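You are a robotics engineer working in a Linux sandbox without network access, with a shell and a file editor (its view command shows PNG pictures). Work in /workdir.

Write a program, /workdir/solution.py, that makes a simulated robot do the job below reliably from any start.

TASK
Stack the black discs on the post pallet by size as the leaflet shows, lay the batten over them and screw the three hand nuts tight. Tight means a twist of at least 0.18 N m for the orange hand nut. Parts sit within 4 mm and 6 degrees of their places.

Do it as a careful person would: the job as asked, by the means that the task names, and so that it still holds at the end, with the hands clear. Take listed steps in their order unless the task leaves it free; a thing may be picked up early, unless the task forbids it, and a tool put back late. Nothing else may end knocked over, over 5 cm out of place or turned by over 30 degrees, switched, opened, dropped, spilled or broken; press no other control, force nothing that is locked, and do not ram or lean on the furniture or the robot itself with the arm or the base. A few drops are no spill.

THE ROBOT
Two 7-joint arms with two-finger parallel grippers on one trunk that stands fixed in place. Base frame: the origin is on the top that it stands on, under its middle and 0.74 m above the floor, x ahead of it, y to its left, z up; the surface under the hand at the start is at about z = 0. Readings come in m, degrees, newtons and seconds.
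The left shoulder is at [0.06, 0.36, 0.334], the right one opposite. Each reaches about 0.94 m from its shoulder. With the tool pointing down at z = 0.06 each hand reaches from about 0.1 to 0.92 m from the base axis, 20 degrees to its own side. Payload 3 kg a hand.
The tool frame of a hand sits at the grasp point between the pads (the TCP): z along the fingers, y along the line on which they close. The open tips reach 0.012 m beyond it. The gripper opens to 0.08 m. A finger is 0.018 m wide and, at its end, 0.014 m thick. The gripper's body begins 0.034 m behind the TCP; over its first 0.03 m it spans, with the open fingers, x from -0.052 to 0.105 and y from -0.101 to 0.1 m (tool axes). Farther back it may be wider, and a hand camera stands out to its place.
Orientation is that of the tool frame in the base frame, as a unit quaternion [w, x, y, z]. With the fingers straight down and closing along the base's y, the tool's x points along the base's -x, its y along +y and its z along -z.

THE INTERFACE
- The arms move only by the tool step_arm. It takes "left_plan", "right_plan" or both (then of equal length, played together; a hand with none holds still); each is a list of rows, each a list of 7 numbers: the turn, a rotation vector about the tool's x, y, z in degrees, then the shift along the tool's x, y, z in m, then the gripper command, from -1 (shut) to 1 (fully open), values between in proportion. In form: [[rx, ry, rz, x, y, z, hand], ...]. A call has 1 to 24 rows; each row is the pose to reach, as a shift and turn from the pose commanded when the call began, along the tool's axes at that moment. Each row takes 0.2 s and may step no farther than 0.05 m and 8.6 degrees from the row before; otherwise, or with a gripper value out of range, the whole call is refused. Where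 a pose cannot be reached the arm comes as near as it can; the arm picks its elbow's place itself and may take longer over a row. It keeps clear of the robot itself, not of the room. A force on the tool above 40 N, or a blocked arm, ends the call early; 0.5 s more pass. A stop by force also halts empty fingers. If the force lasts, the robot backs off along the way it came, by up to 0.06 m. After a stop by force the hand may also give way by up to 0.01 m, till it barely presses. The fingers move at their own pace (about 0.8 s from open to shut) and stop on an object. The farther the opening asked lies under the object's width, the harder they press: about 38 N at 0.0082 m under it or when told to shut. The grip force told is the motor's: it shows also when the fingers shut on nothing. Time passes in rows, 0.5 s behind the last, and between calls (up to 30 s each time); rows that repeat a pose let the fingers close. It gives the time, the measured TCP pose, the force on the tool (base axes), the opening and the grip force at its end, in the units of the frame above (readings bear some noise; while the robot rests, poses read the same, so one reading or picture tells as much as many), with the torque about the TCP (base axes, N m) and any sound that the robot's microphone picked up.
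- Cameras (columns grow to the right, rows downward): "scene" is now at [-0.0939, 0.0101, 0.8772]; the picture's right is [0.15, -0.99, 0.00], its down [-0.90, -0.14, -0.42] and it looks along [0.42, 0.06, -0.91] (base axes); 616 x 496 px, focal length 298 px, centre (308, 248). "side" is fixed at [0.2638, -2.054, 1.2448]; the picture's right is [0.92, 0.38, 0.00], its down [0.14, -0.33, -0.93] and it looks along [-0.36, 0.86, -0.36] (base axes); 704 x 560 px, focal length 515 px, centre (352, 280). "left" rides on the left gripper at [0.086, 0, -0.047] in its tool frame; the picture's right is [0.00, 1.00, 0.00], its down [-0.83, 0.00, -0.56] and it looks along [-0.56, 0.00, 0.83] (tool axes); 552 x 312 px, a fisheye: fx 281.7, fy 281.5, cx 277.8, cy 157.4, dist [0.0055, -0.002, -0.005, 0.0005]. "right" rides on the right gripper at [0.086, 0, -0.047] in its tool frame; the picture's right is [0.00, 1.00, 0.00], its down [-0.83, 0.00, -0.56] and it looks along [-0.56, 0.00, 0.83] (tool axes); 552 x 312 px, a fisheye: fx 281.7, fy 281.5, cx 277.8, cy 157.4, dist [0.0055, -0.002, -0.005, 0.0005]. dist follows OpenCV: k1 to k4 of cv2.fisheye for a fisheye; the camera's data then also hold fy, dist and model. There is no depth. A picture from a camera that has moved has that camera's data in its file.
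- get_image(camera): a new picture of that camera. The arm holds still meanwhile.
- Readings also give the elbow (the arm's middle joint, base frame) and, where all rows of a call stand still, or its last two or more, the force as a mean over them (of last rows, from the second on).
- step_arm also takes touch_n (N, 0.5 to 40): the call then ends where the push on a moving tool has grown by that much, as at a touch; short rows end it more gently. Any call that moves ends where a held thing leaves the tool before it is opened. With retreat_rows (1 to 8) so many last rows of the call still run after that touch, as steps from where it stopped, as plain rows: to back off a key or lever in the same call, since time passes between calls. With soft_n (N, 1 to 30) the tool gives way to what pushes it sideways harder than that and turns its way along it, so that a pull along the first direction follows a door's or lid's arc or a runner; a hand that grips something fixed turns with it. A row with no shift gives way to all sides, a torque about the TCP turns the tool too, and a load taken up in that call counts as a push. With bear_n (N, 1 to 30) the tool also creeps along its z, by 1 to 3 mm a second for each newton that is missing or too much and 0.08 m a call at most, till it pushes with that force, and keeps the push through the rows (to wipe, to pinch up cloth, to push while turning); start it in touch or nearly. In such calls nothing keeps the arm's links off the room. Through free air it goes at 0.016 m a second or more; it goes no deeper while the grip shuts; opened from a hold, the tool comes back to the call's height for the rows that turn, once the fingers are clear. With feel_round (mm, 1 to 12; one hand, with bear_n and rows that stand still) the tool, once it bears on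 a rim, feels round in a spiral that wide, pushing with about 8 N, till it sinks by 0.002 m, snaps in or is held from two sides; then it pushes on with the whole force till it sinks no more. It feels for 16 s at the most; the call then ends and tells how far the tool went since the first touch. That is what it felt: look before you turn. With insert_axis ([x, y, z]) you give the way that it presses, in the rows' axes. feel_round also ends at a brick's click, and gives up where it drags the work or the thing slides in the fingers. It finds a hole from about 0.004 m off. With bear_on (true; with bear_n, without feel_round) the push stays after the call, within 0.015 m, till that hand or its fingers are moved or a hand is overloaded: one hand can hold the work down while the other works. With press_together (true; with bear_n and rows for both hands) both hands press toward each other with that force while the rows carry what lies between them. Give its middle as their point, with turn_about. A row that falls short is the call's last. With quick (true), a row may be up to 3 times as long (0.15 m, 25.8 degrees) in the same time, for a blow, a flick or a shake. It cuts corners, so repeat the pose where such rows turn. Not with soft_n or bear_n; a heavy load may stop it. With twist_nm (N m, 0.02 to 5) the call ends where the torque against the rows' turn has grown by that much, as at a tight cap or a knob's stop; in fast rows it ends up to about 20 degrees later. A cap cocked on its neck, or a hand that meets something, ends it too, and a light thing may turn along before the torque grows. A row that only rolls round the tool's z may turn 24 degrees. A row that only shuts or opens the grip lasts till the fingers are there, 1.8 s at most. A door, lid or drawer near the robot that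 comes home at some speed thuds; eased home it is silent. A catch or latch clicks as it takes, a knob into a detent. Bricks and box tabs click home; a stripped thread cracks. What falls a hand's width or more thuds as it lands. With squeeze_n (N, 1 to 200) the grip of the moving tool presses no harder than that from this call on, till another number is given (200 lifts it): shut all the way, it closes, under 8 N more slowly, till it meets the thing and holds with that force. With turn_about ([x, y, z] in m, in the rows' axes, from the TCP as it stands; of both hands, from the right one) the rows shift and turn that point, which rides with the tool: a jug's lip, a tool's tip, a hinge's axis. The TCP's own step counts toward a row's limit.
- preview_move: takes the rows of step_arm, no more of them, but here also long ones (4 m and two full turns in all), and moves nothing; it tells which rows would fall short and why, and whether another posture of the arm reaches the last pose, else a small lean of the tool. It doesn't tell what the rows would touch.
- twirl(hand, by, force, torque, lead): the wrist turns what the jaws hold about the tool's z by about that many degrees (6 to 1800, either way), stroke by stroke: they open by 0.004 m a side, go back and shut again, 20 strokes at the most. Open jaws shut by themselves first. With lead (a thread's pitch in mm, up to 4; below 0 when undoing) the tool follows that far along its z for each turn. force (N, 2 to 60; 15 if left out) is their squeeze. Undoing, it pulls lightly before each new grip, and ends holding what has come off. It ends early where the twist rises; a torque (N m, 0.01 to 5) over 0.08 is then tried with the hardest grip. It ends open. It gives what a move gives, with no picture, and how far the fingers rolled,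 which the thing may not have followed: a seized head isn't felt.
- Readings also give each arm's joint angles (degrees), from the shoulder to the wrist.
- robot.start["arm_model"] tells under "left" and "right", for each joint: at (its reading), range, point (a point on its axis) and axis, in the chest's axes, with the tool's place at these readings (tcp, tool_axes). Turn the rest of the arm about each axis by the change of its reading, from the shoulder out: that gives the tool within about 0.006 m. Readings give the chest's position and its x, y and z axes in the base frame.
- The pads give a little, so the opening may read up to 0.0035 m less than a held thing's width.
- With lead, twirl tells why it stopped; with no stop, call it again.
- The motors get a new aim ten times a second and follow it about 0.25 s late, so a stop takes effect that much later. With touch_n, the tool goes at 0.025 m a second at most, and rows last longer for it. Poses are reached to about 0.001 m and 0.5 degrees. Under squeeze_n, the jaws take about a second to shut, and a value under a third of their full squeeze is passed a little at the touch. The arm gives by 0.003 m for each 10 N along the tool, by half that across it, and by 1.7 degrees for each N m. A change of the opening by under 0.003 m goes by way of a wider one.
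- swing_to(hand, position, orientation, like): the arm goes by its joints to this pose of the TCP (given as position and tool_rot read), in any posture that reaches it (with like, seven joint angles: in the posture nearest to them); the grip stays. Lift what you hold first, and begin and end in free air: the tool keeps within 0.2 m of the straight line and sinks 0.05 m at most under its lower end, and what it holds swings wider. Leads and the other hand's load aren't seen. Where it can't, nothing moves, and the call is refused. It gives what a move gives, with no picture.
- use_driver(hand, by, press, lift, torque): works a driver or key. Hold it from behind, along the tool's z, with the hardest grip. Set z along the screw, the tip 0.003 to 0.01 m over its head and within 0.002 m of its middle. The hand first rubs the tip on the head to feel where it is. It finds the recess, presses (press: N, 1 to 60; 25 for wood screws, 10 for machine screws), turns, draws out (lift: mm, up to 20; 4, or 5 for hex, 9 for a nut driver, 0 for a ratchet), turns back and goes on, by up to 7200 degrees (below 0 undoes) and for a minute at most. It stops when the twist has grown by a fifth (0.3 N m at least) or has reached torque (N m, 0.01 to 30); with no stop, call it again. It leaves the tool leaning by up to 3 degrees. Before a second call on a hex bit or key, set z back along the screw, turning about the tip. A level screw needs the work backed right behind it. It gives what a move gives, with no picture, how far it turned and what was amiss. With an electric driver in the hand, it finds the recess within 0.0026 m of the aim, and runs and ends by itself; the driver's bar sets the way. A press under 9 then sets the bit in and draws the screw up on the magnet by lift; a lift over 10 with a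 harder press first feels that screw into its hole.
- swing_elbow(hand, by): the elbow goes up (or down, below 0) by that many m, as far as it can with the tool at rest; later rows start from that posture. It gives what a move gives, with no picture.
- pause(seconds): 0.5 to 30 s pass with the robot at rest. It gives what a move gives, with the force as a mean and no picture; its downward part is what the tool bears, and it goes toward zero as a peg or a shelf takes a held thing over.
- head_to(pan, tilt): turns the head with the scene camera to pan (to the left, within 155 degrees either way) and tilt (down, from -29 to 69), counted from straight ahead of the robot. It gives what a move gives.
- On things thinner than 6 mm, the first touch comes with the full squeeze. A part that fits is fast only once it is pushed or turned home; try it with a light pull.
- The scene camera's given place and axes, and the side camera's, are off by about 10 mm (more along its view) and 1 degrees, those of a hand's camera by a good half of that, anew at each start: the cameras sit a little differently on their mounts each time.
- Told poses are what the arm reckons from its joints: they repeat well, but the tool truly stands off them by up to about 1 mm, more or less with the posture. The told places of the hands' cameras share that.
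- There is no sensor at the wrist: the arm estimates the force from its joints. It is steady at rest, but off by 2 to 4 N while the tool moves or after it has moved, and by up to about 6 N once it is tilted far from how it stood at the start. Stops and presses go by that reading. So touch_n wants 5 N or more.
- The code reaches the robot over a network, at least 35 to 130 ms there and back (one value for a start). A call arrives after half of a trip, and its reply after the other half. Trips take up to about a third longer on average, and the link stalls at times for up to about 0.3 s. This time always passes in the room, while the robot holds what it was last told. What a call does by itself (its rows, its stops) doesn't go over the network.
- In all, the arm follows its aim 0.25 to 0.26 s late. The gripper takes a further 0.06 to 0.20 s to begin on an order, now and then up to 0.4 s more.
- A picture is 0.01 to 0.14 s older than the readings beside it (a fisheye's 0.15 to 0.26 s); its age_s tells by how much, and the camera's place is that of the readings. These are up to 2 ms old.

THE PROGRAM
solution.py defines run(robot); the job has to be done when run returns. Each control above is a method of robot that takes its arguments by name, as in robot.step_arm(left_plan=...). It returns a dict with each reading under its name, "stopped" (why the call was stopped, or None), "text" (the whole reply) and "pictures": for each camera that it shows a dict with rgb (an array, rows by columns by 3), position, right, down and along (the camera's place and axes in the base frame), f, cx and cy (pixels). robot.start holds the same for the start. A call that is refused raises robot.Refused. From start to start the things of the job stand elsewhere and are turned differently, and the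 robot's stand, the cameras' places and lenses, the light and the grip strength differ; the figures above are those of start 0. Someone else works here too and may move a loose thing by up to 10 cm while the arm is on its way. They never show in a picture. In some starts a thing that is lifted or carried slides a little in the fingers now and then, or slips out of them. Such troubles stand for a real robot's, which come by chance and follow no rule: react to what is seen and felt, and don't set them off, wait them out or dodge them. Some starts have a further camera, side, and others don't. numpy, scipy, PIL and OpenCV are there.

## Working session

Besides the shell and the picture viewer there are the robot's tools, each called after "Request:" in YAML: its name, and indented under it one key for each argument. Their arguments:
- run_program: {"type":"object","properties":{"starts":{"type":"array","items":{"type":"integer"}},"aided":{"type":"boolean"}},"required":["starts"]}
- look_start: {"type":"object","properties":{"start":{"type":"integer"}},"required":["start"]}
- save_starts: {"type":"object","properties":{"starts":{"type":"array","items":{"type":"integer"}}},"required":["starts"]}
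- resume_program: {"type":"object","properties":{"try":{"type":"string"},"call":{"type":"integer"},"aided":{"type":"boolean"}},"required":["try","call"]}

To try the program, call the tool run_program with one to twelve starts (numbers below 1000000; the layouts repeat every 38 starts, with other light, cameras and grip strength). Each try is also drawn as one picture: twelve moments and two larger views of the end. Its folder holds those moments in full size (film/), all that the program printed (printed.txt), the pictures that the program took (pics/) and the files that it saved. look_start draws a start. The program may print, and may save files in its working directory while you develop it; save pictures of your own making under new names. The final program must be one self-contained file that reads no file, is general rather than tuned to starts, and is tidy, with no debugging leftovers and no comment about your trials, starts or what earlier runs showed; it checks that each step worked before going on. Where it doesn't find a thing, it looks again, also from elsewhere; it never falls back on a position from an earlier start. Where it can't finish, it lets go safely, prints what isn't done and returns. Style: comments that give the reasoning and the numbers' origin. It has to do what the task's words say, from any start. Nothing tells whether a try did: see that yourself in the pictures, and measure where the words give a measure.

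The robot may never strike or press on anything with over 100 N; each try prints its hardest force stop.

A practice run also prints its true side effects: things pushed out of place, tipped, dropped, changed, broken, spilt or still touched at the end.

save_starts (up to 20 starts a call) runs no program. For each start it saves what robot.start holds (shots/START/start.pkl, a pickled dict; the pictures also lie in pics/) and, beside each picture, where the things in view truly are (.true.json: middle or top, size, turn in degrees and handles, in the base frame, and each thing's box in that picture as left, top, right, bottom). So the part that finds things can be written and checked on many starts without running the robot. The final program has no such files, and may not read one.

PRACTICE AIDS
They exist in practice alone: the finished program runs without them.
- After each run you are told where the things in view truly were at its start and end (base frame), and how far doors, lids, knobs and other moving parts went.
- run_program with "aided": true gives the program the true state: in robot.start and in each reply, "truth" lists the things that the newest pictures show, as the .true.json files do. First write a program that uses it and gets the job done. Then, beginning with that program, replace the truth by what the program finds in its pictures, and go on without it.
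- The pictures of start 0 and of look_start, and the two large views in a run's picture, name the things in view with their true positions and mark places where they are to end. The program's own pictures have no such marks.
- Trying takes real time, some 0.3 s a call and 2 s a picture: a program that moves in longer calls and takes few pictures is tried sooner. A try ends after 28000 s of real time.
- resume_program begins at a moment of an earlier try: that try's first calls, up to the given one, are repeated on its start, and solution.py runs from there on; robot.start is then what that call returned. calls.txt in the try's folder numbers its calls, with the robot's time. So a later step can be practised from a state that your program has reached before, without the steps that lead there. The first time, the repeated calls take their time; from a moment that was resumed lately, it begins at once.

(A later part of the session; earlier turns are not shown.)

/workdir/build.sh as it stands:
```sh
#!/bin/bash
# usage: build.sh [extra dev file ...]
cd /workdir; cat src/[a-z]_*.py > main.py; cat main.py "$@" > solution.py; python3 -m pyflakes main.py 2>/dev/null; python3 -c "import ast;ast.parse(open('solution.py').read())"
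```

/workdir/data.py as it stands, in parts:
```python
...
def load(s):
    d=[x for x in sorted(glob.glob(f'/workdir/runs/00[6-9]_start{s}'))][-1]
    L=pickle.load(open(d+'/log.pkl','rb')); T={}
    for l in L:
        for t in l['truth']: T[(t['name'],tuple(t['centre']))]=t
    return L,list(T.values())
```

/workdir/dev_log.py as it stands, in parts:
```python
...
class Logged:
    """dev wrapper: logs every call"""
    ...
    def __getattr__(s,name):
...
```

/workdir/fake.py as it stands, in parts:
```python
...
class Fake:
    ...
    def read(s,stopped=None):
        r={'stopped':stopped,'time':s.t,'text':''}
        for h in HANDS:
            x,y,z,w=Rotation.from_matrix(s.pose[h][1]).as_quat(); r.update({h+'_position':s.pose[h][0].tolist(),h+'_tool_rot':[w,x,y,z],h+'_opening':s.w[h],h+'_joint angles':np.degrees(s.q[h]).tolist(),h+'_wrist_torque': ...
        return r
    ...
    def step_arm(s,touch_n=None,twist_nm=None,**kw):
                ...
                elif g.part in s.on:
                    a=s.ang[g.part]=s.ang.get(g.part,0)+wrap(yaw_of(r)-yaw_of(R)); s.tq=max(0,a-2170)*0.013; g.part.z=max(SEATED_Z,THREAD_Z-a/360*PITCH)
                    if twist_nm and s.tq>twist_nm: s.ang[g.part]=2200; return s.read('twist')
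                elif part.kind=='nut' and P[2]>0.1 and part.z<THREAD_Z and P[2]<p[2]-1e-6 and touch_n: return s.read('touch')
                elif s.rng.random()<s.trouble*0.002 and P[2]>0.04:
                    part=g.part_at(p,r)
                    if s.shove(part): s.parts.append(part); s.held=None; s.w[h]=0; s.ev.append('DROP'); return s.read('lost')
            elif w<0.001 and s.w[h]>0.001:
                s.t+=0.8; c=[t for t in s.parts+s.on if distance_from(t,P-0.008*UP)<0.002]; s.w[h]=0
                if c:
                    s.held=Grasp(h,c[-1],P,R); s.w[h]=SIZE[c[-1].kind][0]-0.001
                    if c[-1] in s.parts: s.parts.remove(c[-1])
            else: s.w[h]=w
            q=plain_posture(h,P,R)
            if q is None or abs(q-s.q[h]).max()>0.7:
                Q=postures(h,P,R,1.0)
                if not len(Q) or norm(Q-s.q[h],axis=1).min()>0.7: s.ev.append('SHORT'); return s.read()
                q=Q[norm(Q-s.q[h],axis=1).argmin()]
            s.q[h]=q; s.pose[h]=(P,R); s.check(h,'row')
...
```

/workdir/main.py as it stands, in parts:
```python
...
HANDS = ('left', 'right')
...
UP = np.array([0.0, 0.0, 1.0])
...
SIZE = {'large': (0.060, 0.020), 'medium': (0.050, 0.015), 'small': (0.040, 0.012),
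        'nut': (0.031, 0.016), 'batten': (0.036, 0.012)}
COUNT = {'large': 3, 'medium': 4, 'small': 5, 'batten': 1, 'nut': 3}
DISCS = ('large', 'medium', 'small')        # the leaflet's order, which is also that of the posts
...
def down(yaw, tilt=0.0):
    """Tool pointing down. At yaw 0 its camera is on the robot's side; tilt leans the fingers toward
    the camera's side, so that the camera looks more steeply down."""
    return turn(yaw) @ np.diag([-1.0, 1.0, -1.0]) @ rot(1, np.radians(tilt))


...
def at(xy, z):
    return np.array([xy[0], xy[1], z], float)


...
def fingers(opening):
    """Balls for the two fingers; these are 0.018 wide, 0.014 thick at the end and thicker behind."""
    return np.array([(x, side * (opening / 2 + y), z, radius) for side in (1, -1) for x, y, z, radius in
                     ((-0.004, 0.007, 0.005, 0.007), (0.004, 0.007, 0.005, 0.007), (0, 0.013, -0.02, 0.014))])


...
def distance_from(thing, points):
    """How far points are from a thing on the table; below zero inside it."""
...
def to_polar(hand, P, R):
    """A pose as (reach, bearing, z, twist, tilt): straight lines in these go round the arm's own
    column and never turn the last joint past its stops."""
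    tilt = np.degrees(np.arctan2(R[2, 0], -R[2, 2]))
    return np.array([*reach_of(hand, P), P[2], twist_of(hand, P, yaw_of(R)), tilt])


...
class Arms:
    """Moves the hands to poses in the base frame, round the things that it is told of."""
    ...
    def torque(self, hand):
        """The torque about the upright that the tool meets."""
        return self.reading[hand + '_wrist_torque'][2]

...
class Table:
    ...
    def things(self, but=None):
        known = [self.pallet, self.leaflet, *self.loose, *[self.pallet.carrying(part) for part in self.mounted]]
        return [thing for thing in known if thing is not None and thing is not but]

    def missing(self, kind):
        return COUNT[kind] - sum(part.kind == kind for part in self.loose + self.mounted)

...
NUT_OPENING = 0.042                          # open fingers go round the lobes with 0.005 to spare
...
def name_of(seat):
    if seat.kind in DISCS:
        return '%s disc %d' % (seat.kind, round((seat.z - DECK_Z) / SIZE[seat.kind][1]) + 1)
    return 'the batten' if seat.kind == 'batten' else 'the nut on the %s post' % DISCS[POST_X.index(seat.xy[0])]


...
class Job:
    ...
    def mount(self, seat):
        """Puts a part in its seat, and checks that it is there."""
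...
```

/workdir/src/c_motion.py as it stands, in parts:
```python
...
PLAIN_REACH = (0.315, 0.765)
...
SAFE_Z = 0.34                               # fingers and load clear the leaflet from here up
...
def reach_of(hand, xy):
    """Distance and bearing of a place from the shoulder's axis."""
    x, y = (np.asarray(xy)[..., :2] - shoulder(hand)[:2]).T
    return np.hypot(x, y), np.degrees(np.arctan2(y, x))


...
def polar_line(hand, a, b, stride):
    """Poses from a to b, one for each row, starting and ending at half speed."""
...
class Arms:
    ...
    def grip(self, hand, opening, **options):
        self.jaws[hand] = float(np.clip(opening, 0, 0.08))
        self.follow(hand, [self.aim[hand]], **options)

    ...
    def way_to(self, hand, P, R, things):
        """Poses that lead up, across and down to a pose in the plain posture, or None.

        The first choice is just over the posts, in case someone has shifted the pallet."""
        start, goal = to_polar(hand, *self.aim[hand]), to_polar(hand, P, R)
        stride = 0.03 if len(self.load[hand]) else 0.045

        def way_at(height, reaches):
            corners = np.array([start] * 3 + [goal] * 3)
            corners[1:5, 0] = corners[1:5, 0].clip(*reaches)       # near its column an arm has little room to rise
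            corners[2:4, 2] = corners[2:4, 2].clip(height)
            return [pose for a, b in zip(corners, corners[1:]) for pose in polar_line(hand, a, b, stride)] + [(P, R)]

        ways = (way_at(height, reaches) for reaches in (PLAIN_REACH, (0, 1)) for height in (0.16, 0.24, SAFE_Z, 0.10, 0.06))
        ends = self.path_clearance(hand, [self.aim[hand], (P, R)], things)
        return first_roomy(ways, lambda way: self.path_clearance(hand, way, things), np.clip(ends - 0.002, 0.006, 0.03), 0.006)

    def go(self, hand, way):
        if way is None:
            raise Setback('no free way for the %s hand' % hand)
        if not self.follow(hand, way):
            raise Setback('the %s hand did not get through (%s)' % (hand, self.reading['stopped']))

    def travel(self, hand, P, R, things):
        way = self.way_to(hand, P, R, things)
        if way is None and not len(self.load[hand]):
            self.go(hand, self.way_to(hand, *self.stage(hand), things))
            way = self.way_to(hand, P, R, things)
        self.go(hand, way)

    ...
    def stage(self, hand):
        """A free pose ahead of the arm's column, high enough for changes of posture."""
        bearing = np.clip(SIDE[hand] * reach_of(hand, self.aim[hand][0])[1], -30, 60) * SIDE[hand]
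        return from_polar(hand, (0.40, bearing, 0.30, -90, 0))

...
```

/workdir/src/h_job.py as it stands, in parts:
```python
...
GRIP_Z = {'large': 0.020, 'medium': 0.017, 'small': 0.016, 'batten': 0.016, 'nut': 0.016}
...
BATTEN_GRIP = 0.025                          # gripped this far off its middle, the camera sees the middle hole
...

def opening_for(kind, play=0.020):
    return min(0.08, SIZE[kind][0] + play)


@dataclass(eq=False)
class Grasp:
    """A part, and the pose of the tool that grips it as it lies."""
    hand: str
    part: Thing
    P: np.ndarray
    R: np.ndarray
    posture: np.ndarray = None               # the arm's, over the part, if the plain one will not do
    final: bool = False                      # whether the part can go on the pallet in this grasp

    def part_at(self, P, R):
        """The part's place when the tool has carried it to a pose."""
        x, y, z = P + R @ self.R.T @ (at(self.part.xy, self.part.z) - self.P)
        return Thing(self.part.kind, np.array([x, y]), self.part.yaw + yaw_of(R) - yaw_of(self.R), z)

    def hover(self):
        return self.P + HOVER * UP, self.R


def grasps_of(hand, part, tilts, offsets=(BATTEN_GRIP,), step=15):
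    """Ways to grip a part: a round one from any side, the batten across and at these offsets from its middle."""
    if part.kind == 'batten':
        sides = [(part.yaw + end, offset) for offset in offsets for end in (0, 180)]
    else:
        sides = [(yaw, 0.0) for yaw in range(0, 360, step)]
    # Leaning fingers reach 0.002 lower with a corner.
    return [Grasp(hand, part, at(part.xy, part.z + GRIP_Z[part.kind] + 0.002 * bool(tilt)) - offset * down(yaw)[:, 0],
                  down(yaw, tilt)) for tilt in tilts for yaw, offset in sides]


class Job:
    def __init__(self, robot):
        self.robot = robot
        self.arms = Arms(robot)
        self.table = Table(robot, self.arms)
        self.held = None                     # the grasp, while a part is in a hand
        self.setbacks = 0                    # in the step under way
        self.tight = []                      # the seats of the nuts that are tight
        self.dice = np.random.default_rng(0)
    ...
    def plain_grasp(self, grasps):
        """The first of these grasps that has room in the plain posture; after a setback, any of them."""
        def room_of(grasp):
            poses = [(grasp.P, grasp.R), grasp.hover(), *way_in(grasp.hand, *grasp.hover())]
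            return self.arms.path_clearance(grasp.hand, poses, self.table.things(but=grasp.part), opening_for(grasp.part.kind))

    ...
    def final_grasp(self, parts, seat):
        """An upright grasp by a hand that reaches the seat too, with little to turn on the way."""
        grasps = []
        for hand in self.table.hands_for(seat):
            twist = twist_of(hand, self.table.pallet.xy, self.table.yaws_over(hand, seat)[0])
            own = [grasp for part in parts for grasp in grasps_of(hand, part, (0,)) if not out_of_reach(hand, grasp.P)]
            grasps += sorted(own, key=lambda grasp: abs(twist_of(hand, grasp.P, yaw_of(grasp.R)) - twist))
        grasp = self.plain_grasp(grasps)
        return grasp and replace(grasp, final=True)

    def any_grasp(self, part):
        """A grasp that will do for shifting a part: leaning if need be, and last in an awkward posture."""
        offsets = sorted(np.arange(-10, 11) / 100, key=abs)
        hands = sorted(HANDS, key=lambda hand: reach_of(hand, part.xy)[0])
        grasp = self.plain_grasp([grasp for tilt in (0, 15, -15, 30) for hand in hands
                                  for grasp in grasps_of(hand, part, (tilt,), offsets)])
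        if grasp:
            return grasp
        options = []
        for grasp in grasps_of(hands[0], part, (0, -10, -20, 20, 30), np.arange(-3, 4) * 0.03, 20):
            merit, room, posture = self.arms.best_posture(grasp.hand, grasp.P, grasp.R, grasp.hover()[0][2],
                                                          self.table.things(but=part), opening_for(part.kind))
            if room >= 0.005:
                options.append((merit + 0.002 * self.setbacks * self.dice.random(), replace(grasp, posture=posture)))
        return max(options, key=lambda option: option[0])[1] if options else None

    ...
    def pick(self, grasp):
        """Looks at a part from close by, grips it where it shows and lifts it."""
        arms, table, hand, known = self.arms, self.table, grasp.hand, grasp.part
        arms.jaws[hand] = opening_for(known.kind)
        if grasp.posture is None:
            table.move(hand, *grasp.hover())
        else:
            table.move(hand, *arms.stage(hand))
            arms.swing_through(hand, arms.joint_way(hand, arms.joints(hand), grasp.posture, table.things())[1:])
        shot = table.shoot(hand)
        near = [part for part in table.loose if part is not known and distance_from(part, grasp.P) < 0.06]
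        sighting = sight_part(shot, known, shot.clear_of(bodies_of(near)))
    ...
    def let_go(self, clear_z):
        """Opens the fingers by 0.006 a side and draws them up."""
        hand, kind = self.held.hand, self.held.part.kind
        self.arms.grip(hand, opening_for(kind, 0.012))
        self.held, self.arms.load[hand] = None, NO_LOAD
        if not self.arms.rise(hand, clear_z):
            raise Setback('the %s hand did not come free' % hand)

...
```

```bash
cd /workdir && python3 - <<'E'
p='src/c_motion.py'; s=open(p).read()
a=s.index('        def way_at(height'); b=s.index('        ends = self.path_clearance')
s=s[:a]+'''        def way_at(height, nearest, farthest):
            corners = np.array([start] * 4 + [goal] * 4)
            corners[1:7, 0] = corners[1:7, 0].clip(nearest)             # near its column an arm has little room to rise
            corners[2:6, 2] = corners[2:6, 2].clip(height)
            corners[3:5, 0] = corners[3:5, 0].clip(None, farthest)      # drawn in, it passes in front of the leaflet
            return [pose for a, b in zip(corners, corners[1:]) for pose in polar_line(hand, a, b, stride)] + [(P, R)]

        ways = (way_at(height, nearest, farthest) for nearest in (PLAIN_REACH[0], 0)
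                for height in (0.16, 0.24, SAFE_Z, 0.10, 0.06) for farthest in (1, 0.42))
'''+s[b:]
s=s.replace('''    def travel(self, hand, P, R, things):
        way = self.way_to(hand, P, R, things)
        if way is None and not len(self.load[hand]):
            self.go(hand, self.way_to(hand, *self.stage(hand), things))
''','''    def travel(self, hand, P, R, things):
        way = self.way_to(hand, P, R, things)
        if way is None and not len(self.load[hand]):        # it may take one height to get out and another to get in
            self.go(hand, self.way_to(hand, *self.stage(hand), things))
''')
open(p,'w').write(s)
p='src/h_job.py'; s=open(p).read()
s=s.replace('''def opening_for(kind, play=0.020):
    return min(0.08, SIZE[kind][0] + play)


''','')
s=s.replace('''    R: np.ndarray
    posture''','''    R: np.ndarray
    opening: float                           # of the fingers on their way down
    posture''')
a=s.index('def grasps_of'); b=s.index('class Job')
s=s[:a]+'''def grasps_of(hand, part, tilt=0, offsets=(BATTEN_GRIP,), play=(0.01, 0.01), step=15):
    """Ways to grip a part: a round one from any side, the batten across and at these offsets from its middle.

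    play is the room between the part and each of the open fingers."""
    if part.kind == 'batten':
        sides = [(part.yaw + end, offset) for offset in offsets for end in (0, 180)]
    else:
        sides = [(yaw, 0.0) for yaw in range(0, 360, step)]
    P = at(part.xy, part.z + GRIP_Z[part.kind] + 0.002 * bool(tilt))         # leaning fingers reach lower with a corner
    opening = SIZE[part.kind][0] + sum(play)
    return [Grasp(hand, part, P + down(yaw) @ (-offset, (play[0] - play[1]) / 2, 0), down(yaw, tilt), opening)
            for yaw, offset in sides if opening < 0.0801]


'''+s[b:]
s=s.replace("self.table.things(but=grasp.part), opening_for(grasp.part.kind))","self.table.things(but=grasp.part), grasp.opening)")
s=s.replace("grasps_of(hand, part, (0,))","grasps_of(hand, part)")
a=s.index('    def any_grasp'); b=s.index('        options = []\n        for grasp in grasps_of')
s=s[:a]+'''    def any_grasp(self, part):
        """A grasp that will do for shifting a part: leaning or with little play if need be, last in an awkward posture."""
        hands = sorted(HANDS, key=lambda hand: reach_of(hand, part.xy)[0])
        for play in ((0.01, 0.01), (0.004, 0.004), (0.004, 0.016), (0.016, 0.004)):
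            grasp = self.plain_grasp([grasp for tilt in (0, 15, -15, 30) for hand in hands for grasp in
                                      grasps_of(hand, part, tilt, sorted(np.arange(-10, 11) / 100, key=abs), play)])
            if grasp:
                return grasp
'''+s[b:]
s=s.replace("        for grasp in grasps_of(hands[0], part, (0, -10, -20, 20, 30), np.arange(-3, 4) * 0.03, 20):",
"        for grasp in (grasp for tilt in (0, -10, -20, 20, 30) for grasp in\n                      grasps_of(hands[0], part, tilt, np.arange(-3, 4) * 0.03, step=20)):")
s=s.replace("self.table.things(but=part), opening_for(part.kind))","self.table.things(but=part), grasp.opening)")
s=s.replace("arms.jaws[hand] = opening_for(known.kind)","arms.jaws[hand] = min(grasp.opening, 0.08)")
s=s.replace("self.arms.grip(hand, opening_for(kind, 0.012))","self.arms.grip(hand, SIZE[kind][0] + 0.012)")
open(p,'w').write(s)
p='fake.py'; s=open(p).read()
s=s.replace("if distance_from(t,P-0.008*UP)<0.002]","if distance_from(t,P-0.008*UP)<0.007]")
s=s.replace("s.held=Grasp(h,c[-1],P,R);","c[-1].xy=c[-1].xy+R[:2,1]*(R[:2,1]@(P[:2]-c[-1].xy)); s.held=Grasp(h,c[-1],P,R,0);")
open(p,'w').write(s)
E
./build.sh; (timeout 550 python3 fake.py 0 0 21 30 0 1 36 37 > o1.txt & timeout 550 python3 fake.py 0 0 29 33 11 23 27 > o2.txt; wait) ; cat o1.txt o2.txt | cut -c1-400
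```

```text
21 sim 974 calls 401 pics 74 cpu 32 on 16 room 0.006 tips row t=483[0.308 0.187 0.018] swing set-l swing set-l set-b set-n set-n | Done.
30 sim 1001 calls 397 pics 73 cpu 22 on 16 room 0.010 tips row t=175[ 0.383 -0.099  0.144] set-l set-s set-n set-n | Done.
0 sim 960 calls 397 pics 74 cpu 25 on 16 room 0.013 links row t=600[0.42  0.38  0.018] swing set-l swing set-l set-m set-s set-n | Done.
1 sim 918 calls 374 pics 72 cpu 22 on 16 room 0.013 tips row t=699[ 0.364 -0.002  0.133] set-m set-b set-b | Done.
36 sim 933 calls 382 pics 73 cpu 24 on 16 room 0.010 robot row t=541[0.141 0.438 0.018] set-l set-s swing set-n swing set-n | Done.
37 sim 973 calls 403 pics 75 cpu 26 on 16 room 0.005 tips row t=466[0.244 0.249 0.016] set-l set-m set-s swing set-n swing set-n set-n | Done.
29 sim 1063 calls 440 pics 78 cpu 46 on 16 room 0.004 tips row t=479[0.263 0.243 0.018] swing set-l swing set-l set-s set-b set-b set-b set-b swing set-n swing set-n | Done.
33 sim 973 calls 396 pics 74 cpu 26 on 16 room 0.006 robot row t=180[0.021 0.058 0.24 ] set-l set-m set-m set-s set-s | Done.
11 sim 913 calls 362 pics 79 cpu 20 on 16 room 0.008 robot row t=175[0.165 0.227 0.062] set-l | large disc 3: no free way for right hand / Done.
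23 sim 960 calls 378 pics 71 cpu 22 on 16 room 0.013 robot row t=488[0.175 0.037 0.016] set-l set-b | Done.
27 sim 912 calls 375 pics 73 cpu 27 on 16 room 0.013 links row t=302[0.38  0.1   0.105] set-l set-m swing set-n swing set-n | Done.
```

```bash
cd /workdir && cat > dev_run.py <<'E'


_run=run
def run(robot):
    R=Logged(robot); META=[]; out=open('out.txt','w'); last={}
    def say(*x): print(R.n,'%.0f'%last.get('t',0),*x,file=out,flush=True); R.say(*x)
    def after(cls,name,fn):
        old=getattr(cls,name)
        def new(*a,**k):
            r=old(*a,**k); fn(r,*a); return r
        setattr(cls,name,new)
    gi=R.__getattr__('get_image')
    def get_image(**k):
        r=gi(**k); last['r']=r; return r
    R.get_image=get_image
    def shot(sh,t,h):
        last['t']=t.arms.reading['time']; p=last['r']['pictures'][h]
        META.append(dict(n=R.n,h=h,pic={k:v for k,v in p.items() if k!='rgb'},pose=sh.pose,opening=t.arms.opening(h),mount=sh.mount.copy(),truth=last['r'].get('truth'),
             things=[(o.kind,o.xy,o.yaw,o.z) for o in t.things()],mounted=[(o.kind,o.xy,o.yaw,o.z) for o in t.mounted]))
        pickle.dump(META,open('meta.pkl','wb'))
    after(Table,'shoot',shot)
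    def found(r,t,*a):
        pickle.dump((t.prints,t.mounts),open('prints.pkl','wb')); say('pallet',t.pallet.xy,round(t.pallet.yaw,1),'leaflet',t.leaflet.xy)
    after(Table,'find_all',found)
    after(Table,'list_parts',lambda r,t,s: say('missing',[t.missing(k) for k in COUNT],[(p.kind,p.xy) for p in t.loose if p.z]))
    g=globals(); ap=align_print; sp=sight_part
    def align(*a):
        r=ap(*a); last['like']=max(r[0],last.get('like',0)); last['was']=last.get('was') or a[1]; return r
    g['align_print']=align
    def loc(r,t,h,*a):
        w=last.pop('was'); say('  locate',h[0],'%.2f'%last.pop('like'),'shift',((t.pallet.xy-w.xy)*1000).round(1),'%.1f'%(t.pallet.yaw-w.yaw),'yaw %.1f'%t.pallet.yaw)
    after(Table,'locate_pallet',loc)
    def sight(sh,guess,clear):
        r=sp(sh,guess,clear); last['s']='%s d%s sw%.1f like%.2f view%.2f'%(r.part.kind,((r.part.xy-guess.xy)*1000).round(1),r.swell*1000,r.likeness,r.in_view); return r
    g['sight_part']=sight
    op=Job.pick
    def pick(j,gr):
        say('pick',gr.hand,gr.part.kind,gr.part.xy,to_polar(gr.hand,gr.P,gr.R).round(2),'final' if gr.final else 'cramped' if gr.posture is not None else 'shift')
        try: op(j,gr)
        finally: say('  seen',last.get('s'),'w',j.arms.opening(gr.hand))
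    Job.pick=pick
    after(Job,'slide_in_hand',lambda r,j,s: say('  slide %.1f'%(r*1000),last['s']))
    after(Table,'shows',lambda r,t,s,seat: say('  shows',name_of(seat),r,'' if seat.kind in DISCS else last['s']))
    after(Job,'stroke',lambda r,j,h,seat,by,step: step<24 and say('  stroke',h[0],round(r),'total',round(j.turned[seat]),'T',j.arms.torque(h),j.arms.reading['stopped']))
    after(Job,'tighten',lambda r,j,seat: say('tight',name_of(seat),round(j.turned[seat])))
    og=Arms.grip
    def grip(a,h,w,**k):
        T=a.torque(h); og(a,h,w,**k)
        if w==NUT_OPENING: say('  drop %.2f'%(T-a.torque(h)))
    Arms.grip=grip
    import builtins
    def pr(*x,**k):
        if not k: say('PRINT',*x)
        builtins.print(*x,**k)
    g['print']=pr
    _run(R)
E
./build.sh dev_log.py dev_run.py
```

```text
(no output)
```

Request:
run_program:
  starts: [0,12,21,9,26,5]
  aided: true

```text
start 0: the program ran to its end; ended at 427 s after 224 calls; force stops 0; side effects: none; picture: runs/026_start0/film.png
truly, at the start (base frame, m): post pallet middle [0.418, 0.099, 0.062], turned -82.0 degrees; large black disc middle [0.195, 0.408, 0.01], turned -44.0 degrees; large black disc middle [0.281, -0.154, 0.01], turned -141.0 degrees; large black disc middle [0.49, 0.328, 0.01], turned 36.0 degrees; medium black disc middle [0.361, -0.318, 0.008], turned -3.0 degrees; medium black disc middle [0.359, 0.372, 0.008], turned -158.0 degrees; medium black disc middle [0.528, -0.234, 0.008], turned 81.0 degrees; medium black disc middle [0.387, 0.571, 0.008], turned -15.0 degrees; small black disc middle [0.28, 0.507, 0.006], turned -12.0 degrees; small black disc middle [0.387, -0.192, 0.006], turned 93.0 degrees; small black disc middle [0.52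, -0.124, 0.006], turned -114.0 degrees; small black disc middle [0.421, 0.449, 0.006], turned 146.0 degrees; small black disc middle [0.413, -0.417, 0.006], turned 137.0 degrees; clamp batten middle [0.182, 0.078, 0.006], turned -19.0 degrees; orange hand nut middle [0.161, -0.024, 0.008], turned -89.0 degrees; orange hand nut middle [0.246, -0.061, 0.008], turned 72.0 degrees
truly, at the end (base frame, m): post pallet middle [0.418, 0.099, 0.062], turned -82.0 degrees; large black disc middle [0.195, 0.408, 0.01], turned -44.0 degrees; large black disc middle [0.281, -0.154, 0.01], turned -141.0 degrees; large black disc middle [0.405, 0.194, 0.044], turned -7.0 degrees; medium black disc middle [0.361, -0.318, 0.008], turned -3.0 degrees; medium black disc middle [0.359, 0.372, 0.008], turned -158.0 degrees; medium black disc middle [0.528, -0.234, 0.008], turned 81.0 degrees; medium black disc middle [0.387, 0.571, 0.008], turned -15.0 degrees; small black disc middle [0.28, 0.507, 0.006], turned -12.0 degrees; small black disc middle [0.387, -0.192, 0.006], turned 93.0 degrees; small black disc middle [0.52, -0.124, 0.006], turned -114.0 degrees; small black disc middle [0.421, 0.449, 0.006], turned 146.0 degrees; small black disc middle [0.413, -0.417, 0.006], turned 137.0 degrees; clamp batten middle [0.182, 0.078, 0.006], turned -19.0 degrees; orange hand nut middle [0.161, -0.024, 0.008], turned -89.0 degrees; orange hand nut middle [0.246, -0.061, 0.008], turned 72.0 degrees
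put on large disc 1: the pallet is not to be seen
put on large disc 1: the pallet is not to be seen
put on large disc 1: the pallet is not to be seen
put on large disc 1: the pallet is not to be seen
put on large disc 1: the pallet is not to be seen
put on large disc 1: the pallet is not to be seen
put on large disc 1: the pallet is not to be seen
Not done: put on large disc 1; put on large disc 2; put on large disc 3; put on medium disc 1; put on medium disc 2; put on medium disc 3; put on medium disc 4; put on small disc 1; put on small disc 2; put on small disc 3; put on small disc 4; put on small disc 5; put on the batten; put on the nut on the large post; put on the nut on the medium post; put on the nut on the small post; tighten the nut on the large post; tighten the nut on the medium post; tighten the nut on the small post; check the nut on the large post; check the nut on the medium post

start 12: the program ran to its end; ended at 381 s after 189 calls; force stops 0; side effects: none; picture: runs/026_start12/film.png
truly, at the start (base frame, m): post pallet middle [0.28, 0.2, 0.062], turned -90.0 degrees; large black disc middle [0.218, -0.014, 0.01], turned -98.0 degrees; large black disc middle [0.435, 0.403, 0.01], turned -175.0 degrees; medium black disc middle [0.208, -0.181, 0.008], turned -12.0 degrees; medium black disc middle [0.316, 0.449, 0.008], turned 107.0 degrees; medium black disc middle [0.372, -0.226, 0.008], turned 22.0 degrees; medium black disc middle [0.374, 0.667, 0.008], turned -43.0 degrees; small black disc middle [0.397, -0.097, 0.006], turned 62.0 degrees; small black disc middle [0.352, -0.026, 0.006], turned -91.0 degrees; small black disc middle [0.415, 0.584, 0.006], turned -141.0 degrees; small black disc middle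 [0.309, -0.11, 0.006], turned -146.0 degrees; clamp batten middle [0.031, 0.198, 0.006], turned -10.0 degrees; orange hand nut middle [0.077, 0.122, 0.008], turned -114.0 degrees; orange hand nut middle [0.07, 0.061, 0.008], turned 98.0 degrees; leaflet middle [0.552, 0.142, 0.133], turned -90.0 degrees
truly, at the end (base frame, m): post pallet middle [0.28, 0.2, 0.062], turned -90.0 degrees; large black disc middle [0.095, 0.629, 0.01], turned -115.0 degrees; large black disc middle [0.281, 0.295, 0.044], turned -97.0 degrees; large black disc middle [0.435, 0.403, 0.01], turned -175.0 degrees; medium black disc middle [0.208, -0.181, 0.008], turned -12.0 degrees; medium black disc middle [0.316, 0.449, 0.008], turned 107.0 degrees; medium black disc middle [0.372, -0.226, 0.008], turned 22.0 degrees; medium black disc middle [0.374, 0.667, 0.008], turned -43.0 degrees; small black disc middle [0.193, 0.569, 0.006], turned -16.0 degrees; small black disc middle [0.397, -0.097, 0.006], turned 62.0 degrees; small black disc middle [0.352, -0.026, 0.006], turned -91.0 degrees; small black disc middle [0.415, 0.584, 0.006], turned -141.0 degrees; small black disc middle [0.309, -0.11, 0.006], turned -146.0 degrees; clamp batten middle [0.031, 0.198, 0.006], turned -10.0 degrees; orange hand nut middle [0.077, 0.122, 0.008], turned -114.0 degrees; orange hand nut middle [0.07, 0.061, 0.008], turned 98.0 degrees
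put on large disc 1: it is no longer where it was
put on large disc 1: the right hand did not get through (None)
put on large disc 1: the right hand did not get through (None)
put on large disc 1: the right hand did not get through (None)
put on large disc 1: the right hand did not get through (None)
put on large disc 1: the right hand did not get through (None)
put on large disc 1: the right hand did not get through (None)
Not done: put on large disc 1; put on large disc 2; put on large disc 3; put on medium disc 1; put on medium disc 2; put on medium disc 3; put on medium disc 4; put on small disc 1; put on small disc 2; put on small disc 3; put on small disc 4; put on small disc 5; put on the batten; put on the nut on the large post; put on the nut on the medium post; put on the nut on the small post; tighten the nut on the large post; tighten the nut on the medium post; tighten the nut on the small post; check the nut on the large post; check the nut on the medium post

start 21: the program ran to its end; ended at 433 s after 224 calls; force stops 0; side effects: none; picture: runs/026_start21/film.png
truly, at the start (base frame, m): post pallet middle [0.43, 0.08, 0.062], turned -91.0 degrees; large black disc middle [0.317, -0.144, 0.01], turned -85.0 degrees; large black disc middle [0.494, 0.292, 0.01], turned 150.0 degrees; medium black disc middle [0.282, -0.255, 0.008], turned -12.0 degrees; medium black disc middle [0.389, 0.329, 0.008], turned -127.0 degrees; medium black disc middle [0.56, -0.136, 0.008], turned 8.0 degrees; medium black disc middle [0.389, 0.497, 0.008], turned 120.0 degrees; small black disc middle [0.389, 0.414, 0.006], turned -179.0 degrees; small black disc middle [0.398, -0.254, 0.006], turned 172.0 degrees; small black disc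 middle [0.435, -0.154, 0.006], turned -111.0 degrees; small black disc middle [0.497, 0.465, 0.006], turned -131.0 degrees; small black disc middle [0.537, -0.378, 0.006], turned -110.0 degrees; clamp batten middle [0.315, 0.087, 0.006], turned -87.0 degrees; orange hand nut middle [0.147, 0.101, 0.008], turned -150.0 degrees; orange hand nut middle [0.138, -0.013, 0.008], turned -58.0 degrees; orange hand nut middle [0.29, 0.361, 0.008], turned -23.0 degrees
truly, at the end (base frame, m): post pallet middle [0.43, 0.08, 0.062], turned -91.0 degrees; large black disc middle [0.177, 0.472, 0.01], turned 174.0 degrees; large black disc middle [0.432, 0.175, 0.044], turned -72.0 degrees; large black disc middle [0.494, 0.292, 0.01], turned 150.0 degrees; medium black disc middle [0.282, -0.255, 0.008], turned -12.0 degrees; medium black disc middle [0.389, 0.329, 0.008], turned -127.0 degrees; medium black disc middle [0.56, -0.136, 0.008], turned 8.0 degrees; medium black disc middle [0.389, 0.497, 0.008], turned 120.0 degrees; small black disc middle [0.389, 0.414, 0.006], turned -179.0 degrees; small black disc middle [0.398, -0.254, 0.006], turned 172.0 degrees; small black disc middle [0.435, -0.154, 0.006], turned -111.0 degrees; small black disc middle [0.497, 0.465, 0.006], turned -131.0 degrees; small black disc middle [0.537, -0.378, 0.006], turned -110.0 degrees; clamp batten middle [0.315, 0.087, 0.006], turned -87.0 degrees; orange hand nut middle [0.147, 0.101, 0.008], turned -150.0 degrees; orange hand nut middle [0.138, -0.013, 0.008], turned -58.0 degrees
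put on large disc 1: the pallet is not to be seen
put on large disc 1: the pallet is not to be seen
put on large disc 1: the pallet is not to be seen
put on large disc 1: the pallet is not to be seen
put on large disc 1: the pallet is not to be seen
put on large disc 1: the pallet is not to be seen
put on large disc 1: the pallet is not to be seen
Not done: put on large disc 1; put on large disc 2; put on large disc 3; put on medium disc 1; put on medium disc 2; put on medium disc 3; put on medium disc 4; put on small disc 1; put on small disc 2; put on small disc 3; put on small disc 4; put on small disc 5; put on the batten; put on the nut on the large post; put on the nut on the medium post; put on the nut on the small post; tighten the nut on the large post; tighten the nut on the medium post; tighten the nut on the small post; check the nut on the large post; check the nut on the medium post

start 9: the program ran to its end; ended at 414 s after 210 calls; force stops 0; side effects: none; picture: runs/026_start9/film.png
truly, at the start (base frame, m): post pallet middle [0.382, 0.073, 0.062], turned 59.0 degrees; large black disc middle [0.184, 0.374, 0.01], turned -59.0 degrees; large black disc middle [0.314, -0.153, 0.01], turned 20.0 degrees; large black disc middle [0.591, 0.286, 0.01], turned 52.0 degrees; medium black disc middle [0.116, -0.231, 0.008], turned 48.0 degrees; medium black disc middle [0.343, 0.296, 0.008], turned -29.0 degrees; medium black disc middle [0.521, -0.283, 0.008], turned -64.0 degrees; medium black disc middle [0.256, 0.494, 0.008], turned 177.0 degrees; small black disc middle [0.36, 0.464, 0.006], turned -166.0 degrees; small black disc middle [0.311, -0.256, 0.006], turned -144.0 degrees; small black disc middle [0.405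, -0.141, 0.006], turned -145.0 degrees; small black disc middle [0.572, 0.399, 0.006], turned 63.0 degrees; small black disc middle [0.401, -0.278, 0.006], turned -76.0 degrees; clamp batten middle [0.139, 0.131, 0.006], turned 82.0 degrees; orange hand nut middle [0.16, -0.029, 0.008], turned -86.0 degrees; orange hand nut middle [0.211, -0.167, 0.008], turned 34.0 degrees
truly, at the end (base frame, m): post pallet middle [0.382, 0.073, 0.062], turned 59.0 degrees; large black disc middle [0.184, 0.374, 0.01], turned -59.0 degrees; large black disc middle [0.333, -0.008, 0.044], turned 48.0 degrees; large black disc middle [0.591, 0.286, 0.01], turned 52.0 degrees; medium black disc middle [0.116, -0.231, 0.008], turned 48.0 degrees; medium black disc middle [0.343, 0.296, 0.008], turned -29.0 degrees; medium black disc middle [0.521, -0.283, 0.008], turned -64.0 degrees; medium black disc middle [0.256, 0.494, 0.008], turned 177.0 degrees; small black disc middle [0.36, 0.464, 0.006], turned -166.0 degrees; small black disc middle [0.311, -0.256, 0.006], turned -144.0 degrees; small black disc middle [0.405, -0.141, 0.006], turned -145.0 degrees; small black disc middle [0.572, 0.399, 0.006], turned 63.0 degrees; small black disc middle [0.401, -0.278, 0.006], turned -76.0 degrees; clamp batten middle [0.139, 0.131, 0.006], turned 82.0 degrees; orange hand nut middle [0.16, -0.029, 0.008], turned -86.0 degrees; orange hand nut middle [0.211, -0.167, 0.008], turned 34.0 degrees
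put on large disc 1: the pallet is not to be seen
put on large disc 1: the pallet is not to be seen
put on large disc 1: the pallet is not to be seen
put on large disc 1: the pallet is not to be seen
put on large disc 1: the pallet is not to be seen
put on large disc 1: the pallet is not to be seen
put on large disc 1: the pallet is not to be seen
Not done: put on large disc 1; put on large disc 2; put on large disc 3; put on medium disc 1; put on medium disc 2; put on medium disc 3; put on medium disc 4; put on small disc 1; put on small disc 2; put on small disc 3; put on small disc 4; put on small disc 5; put on the batten; put on the nut on the large post; put on the nut on the medium post; put on the nut on the small post; tighten the nut on the large post; tighten the nut on the medium post; tighten the nut on the small post; check the nut on the large post; check the nut on the medium post

start 26: the program ran to its end; ended at 411 s after 216 calls; force stops 0; side effects: none; picture: runs/026_start26/film.png
truly, at the start (base frame, m): post pallet middle [0.302, -0.084, 0.062], turned -91.0 degrees; large black disc middle [0.375, -0.301, 0.01], turned 71.0 degrees; large black disc middle [0.366, 0.153, 0.01], turned 108.0 degrees; medium black disc middle [0.174, -0.381, 0.008], turned -174.0 degrees; medium black disc middle [0.27, 0.149, 0.008], turned -45.0 degrees; medium black disc middle [0.354, -0.422, 0.008], turned 150.0 degrees; small black disc middle [0.28, -0.502, 0.006], turned -177.0 degrees; small black disc middle [0.448, -0.435, 0.006], turned 77.0 degrees; small black disc middle [0.389, 0.281, 0.006], turned 71.0 degrees; small black disc middle [0.261, -0.639, 0.006], turned -115.0 degrees; clamp batten middle [0.156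, -0.072, 0.006], turned -77.0 degrees; orange hand nut middle [0.184, -0.233, 0.008], turned 75.0 degrees; orange hand nut middle [0.288, -0.291, 0.008], turned 50.0 degrees; leaflet middle [0.546, -0.135, 0.133], turned -87.0 degrees
truly, at the end (base frame, m): post pallet middle [0.302, -0.084, 0.062], turned -91.0 degrees; large black disc middle [0.029, 0.201, 0.01], turned 76.0 degrees; large black disc middle [0.375, -0.301, 0.01], turned 71.0 degrees; large black disc middle [0.305, 0.012, 0.044], turned 77.0 degrees; medium black disc middle [0.174, -0.381, 0.008], turned -174.0 degrees; medium black disc middle [0.27, 0.149, 0.008], turned -45.0 degrees; medium black disc middle [0.354, -0.422, 0.008], turned 150.0 degrees; medium black disc middle [0.316, 0.4, 0.008], turned 151.0 degrees; small black disc middle [0.209, 0.234, 0.006], turned 125.0 degrees; small black disc middle [0.28, -0.502, 0.006], turned -177.0 degrees; small black disc middle [0.448, -0.435, 0.006], turned 77.0 degrees; small black disc middle [0.389, 0.281, 0.006], turned 71.0 degrees; small black disc middle [0.261, -0.639, 0.006], turned -115.0 degrees; clamp batten middle [0.156, -0.072, 0.006], turned -77.0 degrees; orange hand nut middle [0.184, -0.233, 0.008], turned 75.0 degrees; orange hand nut middle [0.288, -0.291, 0.008], turned 50.0 degrees
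put on large disc 1: the pallet is not to be seen
put on large disc 1: the pallet is not to be seen
put on large disc 1: the pallet is not to be seen
put on large disc 1: the pallet is not to be seen
put on large disc 1: the pallet is not to be seen
put on large disc 1: the pallet is not to be seen
put on large disc 1: the pallet is not to be seen
Not done: put on large disc 1; put on large disc 2; put on large disc 3; put on medium disc 1; put on medium disc 2; put on medium disc 3; put on medium disc 4; put on small disc 1; put on small disc 2; put on small disc 3; put on small disc 4; put on small disc 5; put on the batten; put on the nut on the large post; put on the nut on the medium post; put on the nut on the small post; tighten the nut on the large post; tighten the nut on the medium post; tighten the nut on the small post; check the nut on the large post; check the nut on the medium post

start 5: the program ran to its end; ended at 484 s after 254 calls; force stops 1, the hardest at 40 N; side effects: none; picture: runs/026_start5/film.png
truly, at the start (base frame, m): post pallet middle [0.456, -0.022, 0.062], turned -88.0 degrees; large black disc middle [0.374, -0.245, 0.01], turned -30.0 degrees; large black disc middle [0.627, 0.262, 0.01], turned -14.0 degrees; medium black disc middle [0.357, -0.414, 0.008], turned -179.0 degrees; medium black disc middle [0.449, 0.211, 0.008], turned 101.0 degrees; medium black disc middle [0.525, -0.36, 0.008], turned 62.0 degrees; medium black disc middle [0.466, 0.536, 0.008], turned -176.0 degrees; small black disc middle [0.418, 0.313, 0.006], turned 102.0 degrees; small black disc middle [0.275, -0.364, 0.006], turned -145.0 degrees; small black disc middle [0.521, -0.258, 0.006], turned 88.0 degrees; small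 black disc middle [0.505, 0.423, 0.006], turned 80.0 degrees; small black disc middle [0.232, -0.51, 0.006], turned 151.0 degrees; clamp batten middle [0.275, 0.03, 0.006], turned -103.0 degrees; orange hand nut middle [0.237, -0.164, 0.008], turned 4.0 degrees; orange hand nut middle [0.253, -0.257, 0.008], turned 21.0 degrees; leaflet middle [0.661, -0.002, 0.133], turned -90.0 degrees
truly, at the end (base frame, m): post pallet middle [0.456, -0.022, 0.062], turned -88.0 degrees; large black disc middle [0.173, 0.246, 0.01], turned -140.0 degrees; large black disc middle [0.453, 0.072, 0.044], turned -18.0 degrees; large black disc middle [0.627, 0.262, 0.01], turned -14.0 degrees; medium black disc middle [0.357, -0.414, 0.008], turned -179.0 degrees; medium black disc middle [0.449, 0.211, 0.008], turned 101.0 degrees; medium black disc middle [0.525, -0.36, 0.008], turned 62.0 degrees; medium black disc middle [0.466, 0.536, 0.008], turned -176.0 degrees; small black disc middle [0.418, 0.313, 0.006], turned 102.0 degrees; small black disc middle [0.275, -0.364, 0.006], turned -145.0 degrees; small black disc middle [0.521, -0.258, 0.006], turned 88.0 degrees; small black disc middle [0.505, 0.423, 0.006], turned 80.0 degrees; small black disc middle [0.232, -0.51, 0.006], turned 151.0 degrees; clamp batten middle [0.275, 0.03, 0.006], turned -103.0 degrees; orange hand nut middle [0.237, -0.164, 0.008], turned 4.0 degrees; orange hand nut middle [0.253, -0.257, 0.008], turned 21.0 degrees
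put on large disc 1: it has slid in the fingers
put on large disc 1: the pallet is not to be seen
put on large disc 1: the pallet is not to be seen
put on large disc 1: the pallet is not to be seen
put on large disc 1: the pallet is not to be seen
put on large disc 1: the pallet is not to be seen
put on large disc 1: the pallet is not to be seen
Not done: put on large disc 1; put on large disc 2; put on large disc 3; put on medium disc 1; put on medium disc 2; put on medium disc 3; put on medium disc 4; put on small disc 1; put on small disc 2; put on small disc 3; put on small disc 4; put on small disc 5; put on the batten; put on the nut on the large post; put on the nut on the medium post; put on the nut on the small post; tighten the nut on the large post; tighten the nut on the medium post; tighten the nut on the small post; check the nut on the large post; check the nut on the medium post
```

```bash
cd /workdir; for s in 0 12 5; do echo == $s; head -16 runs/026_start$s/out.txt | cut -c1-170; done; grep -n -B3 -A3 "PRINT" runs/026_start12/log.txt | sed -n 8,22p | cut -c1-250; grep -B4 -A3 "force" runs/026_start5/log.txt | head -20 | cut -c1-250; ls runs/026_start0/pics | head -5
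```

```text
== 0
66 134 missing [0, 0, 0, 0, 0] []
66 134 pallet [0.4181 0.0993] -82.2 leaflet [0.683 0.095]
66 134 pick left large [0.4905 0.3278] [ 0.43 -4.28  0.02 49.28  0.  ] final
73 143   seen large d[-0.8  0.3] sw-1.0 like0.96 view1.00 w 0.0589
76 152   locate l 0.97 shift [-0.   0.5] 0.0 yaw -82.2
76 152   slide -1.2 large d[1.5 0.4] sw-0.0 like1.00 view0.38
87 174   locate l 0.49 shift [0. 0.] 0.0 yaw -82.2
90 178   locate l 0.46 shift [0. 0.] 0.0 yaw -82.2
93 183   locate l 0.36 shift [0. 0.] 0.0 yaw -82.2
96 188   locate l 0.45 shift [0. 0.] 0.0 yaw -82.2
99 194   locate l 0.25 shift [0. 0.] 0.0 yaw -82.2
99 194 PRINT put on large disc 1: the pallet is not to be seen
103 200   locate l 0.49 shift [0. 0.] 0.0 yaw -82.2
106 204   locate l 0.45 shift [0. 0.] 0.0 yaw -82.2
109 209   locate l 0.36 shift [0. 0.] 0.0 yaw -82.2
112 214   locate l 0.43 shift [0. 0.] 0.0 yaw -82.2
== 12
78 163 missing [0, 0, 0, 0, 0] []
78 163 pallet [0.2803 0.1997] -90.1 leaflet [0.555 0.144]
78 163 pick right large [ 0.2182 -0.0143] [ 0.38 65.4   0.02 20.4   0.  ] final
84 183   seen large d[0. 0.] sw0.0 like0.00 view1.00 w 0.0801
84 183 PRINT put on large disc 1: it is no longer where it was
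91 198   locate r 0.96 shift [-0.5  0.1] -0.1 yaw -90.2
91 198   shows large disc 1 False 
124 262 missing [0, 0, 0, 0, 0] []
124 262 pick right large [ 0.1854 -0.0826] [ 0.3  65.68  0.02 65.68  0.  ] shift
135 282   seen large d[-1.1  0. ] sw-0.8 like0.96 view1.00 w 0.0588
143 282 pick right large [ 0.2    -0.0401] [ 0.35 66.36  0.02 66.36  0.  ] final
151 312   seen large d[-0.   0.1] sw-0.7 like1.00 view1.00 w 0.0591
154 323   locate r 0.95 shift [0.3 0.4] 0.1 yaw -90.1
154 323   slide -0.9 large d[ 1.4 -0.2] sw0.3 like0.96 view0.39
162 336   locate r 0.70 shift [0. 0.] 0.0 yaw -90.1
163 336 PRINT put on large disc 1: the right hand did not get through (None)
== 5
66 136 missing [0, 0, 0, 0, 0] []
66 136 pallet [ 0.4559 -0.0224] -88.3 leaflet [ 0.673 -0.003]
66 136 pick left large [ 0.3745 -0.2443] [  0.68 -62.5    0.02  17.5    0.  ] final
73 145   seen large d[-0.5  0.1] sw-0.8 like0.99 view1.00 w 0.0577
76 156   locate l 0.98 shift [0.1 0.2] 0.0 yaw -88.2
76 156   slide 4.0 medium d[-5.2 -0. ] sw3.5 like0.74 view0.54
76 156 PRINT put on large disc 1: it has slid in the fingers
83 168   locate l 0.98 shift [ 0.2 -0.4] -0.0 yaw -88.2
83 168   shows large disc 1 False 
111 217 missing [0, 0, 0, 0, 0] []
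111 217 pick right large [0.3601 0.2001] [ 0.64 61.82  0.02 16.82  0.  ] final
118 223   seen large d[-0.8 -0.1] sw-0.9 like1.00 view1.00 w 0.0585
121 232   locate r 0.93 shift [-0.4  0.2] -0.0 yaw -88.2
121 232   slide -1.0 large d[-0.   0.3] sw-1.3 like0.93 view0.60
134 257   locate r 0.44 shift [0. 0.] 0.0 yaw -88.2
137 261   locate r 0.44 shift [0. 0.] 0.0 yaw -88.2
--
177-   #   locate r 0.70 shift [0. 0.] 0.0 yaw -90.1
178-[2.1] 163 338.2 step_arm r {'right_plan': 4} [0.281  0.2959 0.2308] F [0.0, -1.2, -1.0] w 0.072 [70 31  1 90 -1 59 72]  
179-   #  [0.21, -0.06, -0.19]
180:   # PRINT put on large disc 1: the right hand did not get through (None)
181-[1.2] 164 339.4 step_arm r {'right_plan': 3} [0.2793 0.2948 0.1898] F [-0.3, -0.5, 1.4] w 0.072 [70 33  2 92 -1 55 72]  
182-[1.4] 165 340.5 pause r {'seconds': 0.5} [0.2794 0.2948 0.1896] F [0.2, -0.7, 1.2] w 0.072 [70 33  2 92 -1 55 72]  
183-[1.7] 166 get_image r
184-   #   locate r 0.71 shift [0. 0.] 0.0 yaw -90.1
185-[2.1] 167 343.2 step_arm r {'right_plan': 4} [0.2802 0.2947 0.2311] F [0.0, 0.4, -0.4] w 0.072 [70 31  2 90 -1 60 72]  
186-   #  [-0.08, 0.0, -0.03]
187:   # PRINT put on large disc 1: the right hand did not get through (None)
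188-[1.1] 168 344.5 step_arm r {'right_plan': 3} [0.2798 0.295  0.1897] F [-0.1, -0.6, 1.6] w 0.072 [70 33  2 93 -1 54 72]  
189-[0.8] 169 345.6 pause r {'seconds': 0.5} [0.2798 0.295  0.1899] F [-0.6, -0.5, 1.2] w 0.072 [70 33  2 93 -1 54 72]  
190-[1.6] 170 get_image r
   #   locate l 0.98 shift [0.1 0.2] 0.0 yaw -88.2
   #   slide 4.0 medium d[-5.2 -0. ] sw3.5 like0.74 view0.54
   # PRINT put on large disc 1: it has slid in the fingers
[4.6] 77 159.6 step_arm l {'left_plan': 13} [0.36   0.2001 0.0622] F [-0.2, 1.1, -1.1] w 0.0574 [ 16   7   9 166  -8   8  44]  
[2.9] 78 162.4 step_arm l {'left_plan': 11, 'touch_n': 7} [0.3599 0.2003 0.0264] F [2.5, 0.8, 0.5] w 0.0574 [ 24  16   1 163 -14   1  49] stopped in row 11 (left hand): the force on the tool passed its limit at 40 N (the readings are from after the s
[1.1] 79 163.4 step_arm l {'left_plan': 1} [0.3598 0.2003 0.0263] F [2.0, 0.4, -0.1] w 0.0724 [ 24  16   1 163 -14   1  49]  
[1.2] 80 164.3 step_arm l {'left_plan': 2} [0.3594 0.2007 0.0624] F [1.1, 1.3, -0.2] w 0.0724 [ 16   7  10 166  -9   8  44]  
[1.6] 81 166.9 step_arm l {'left_plan': 10} [0.4527 0.0722 0.1902] F [1.5, 1.0, 0.0] w 0.0724 [ 17   2  19 139  -1  38  39]  
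000_left.json
000_left.png
000_right.json
000_right.png
000_scene.json
```

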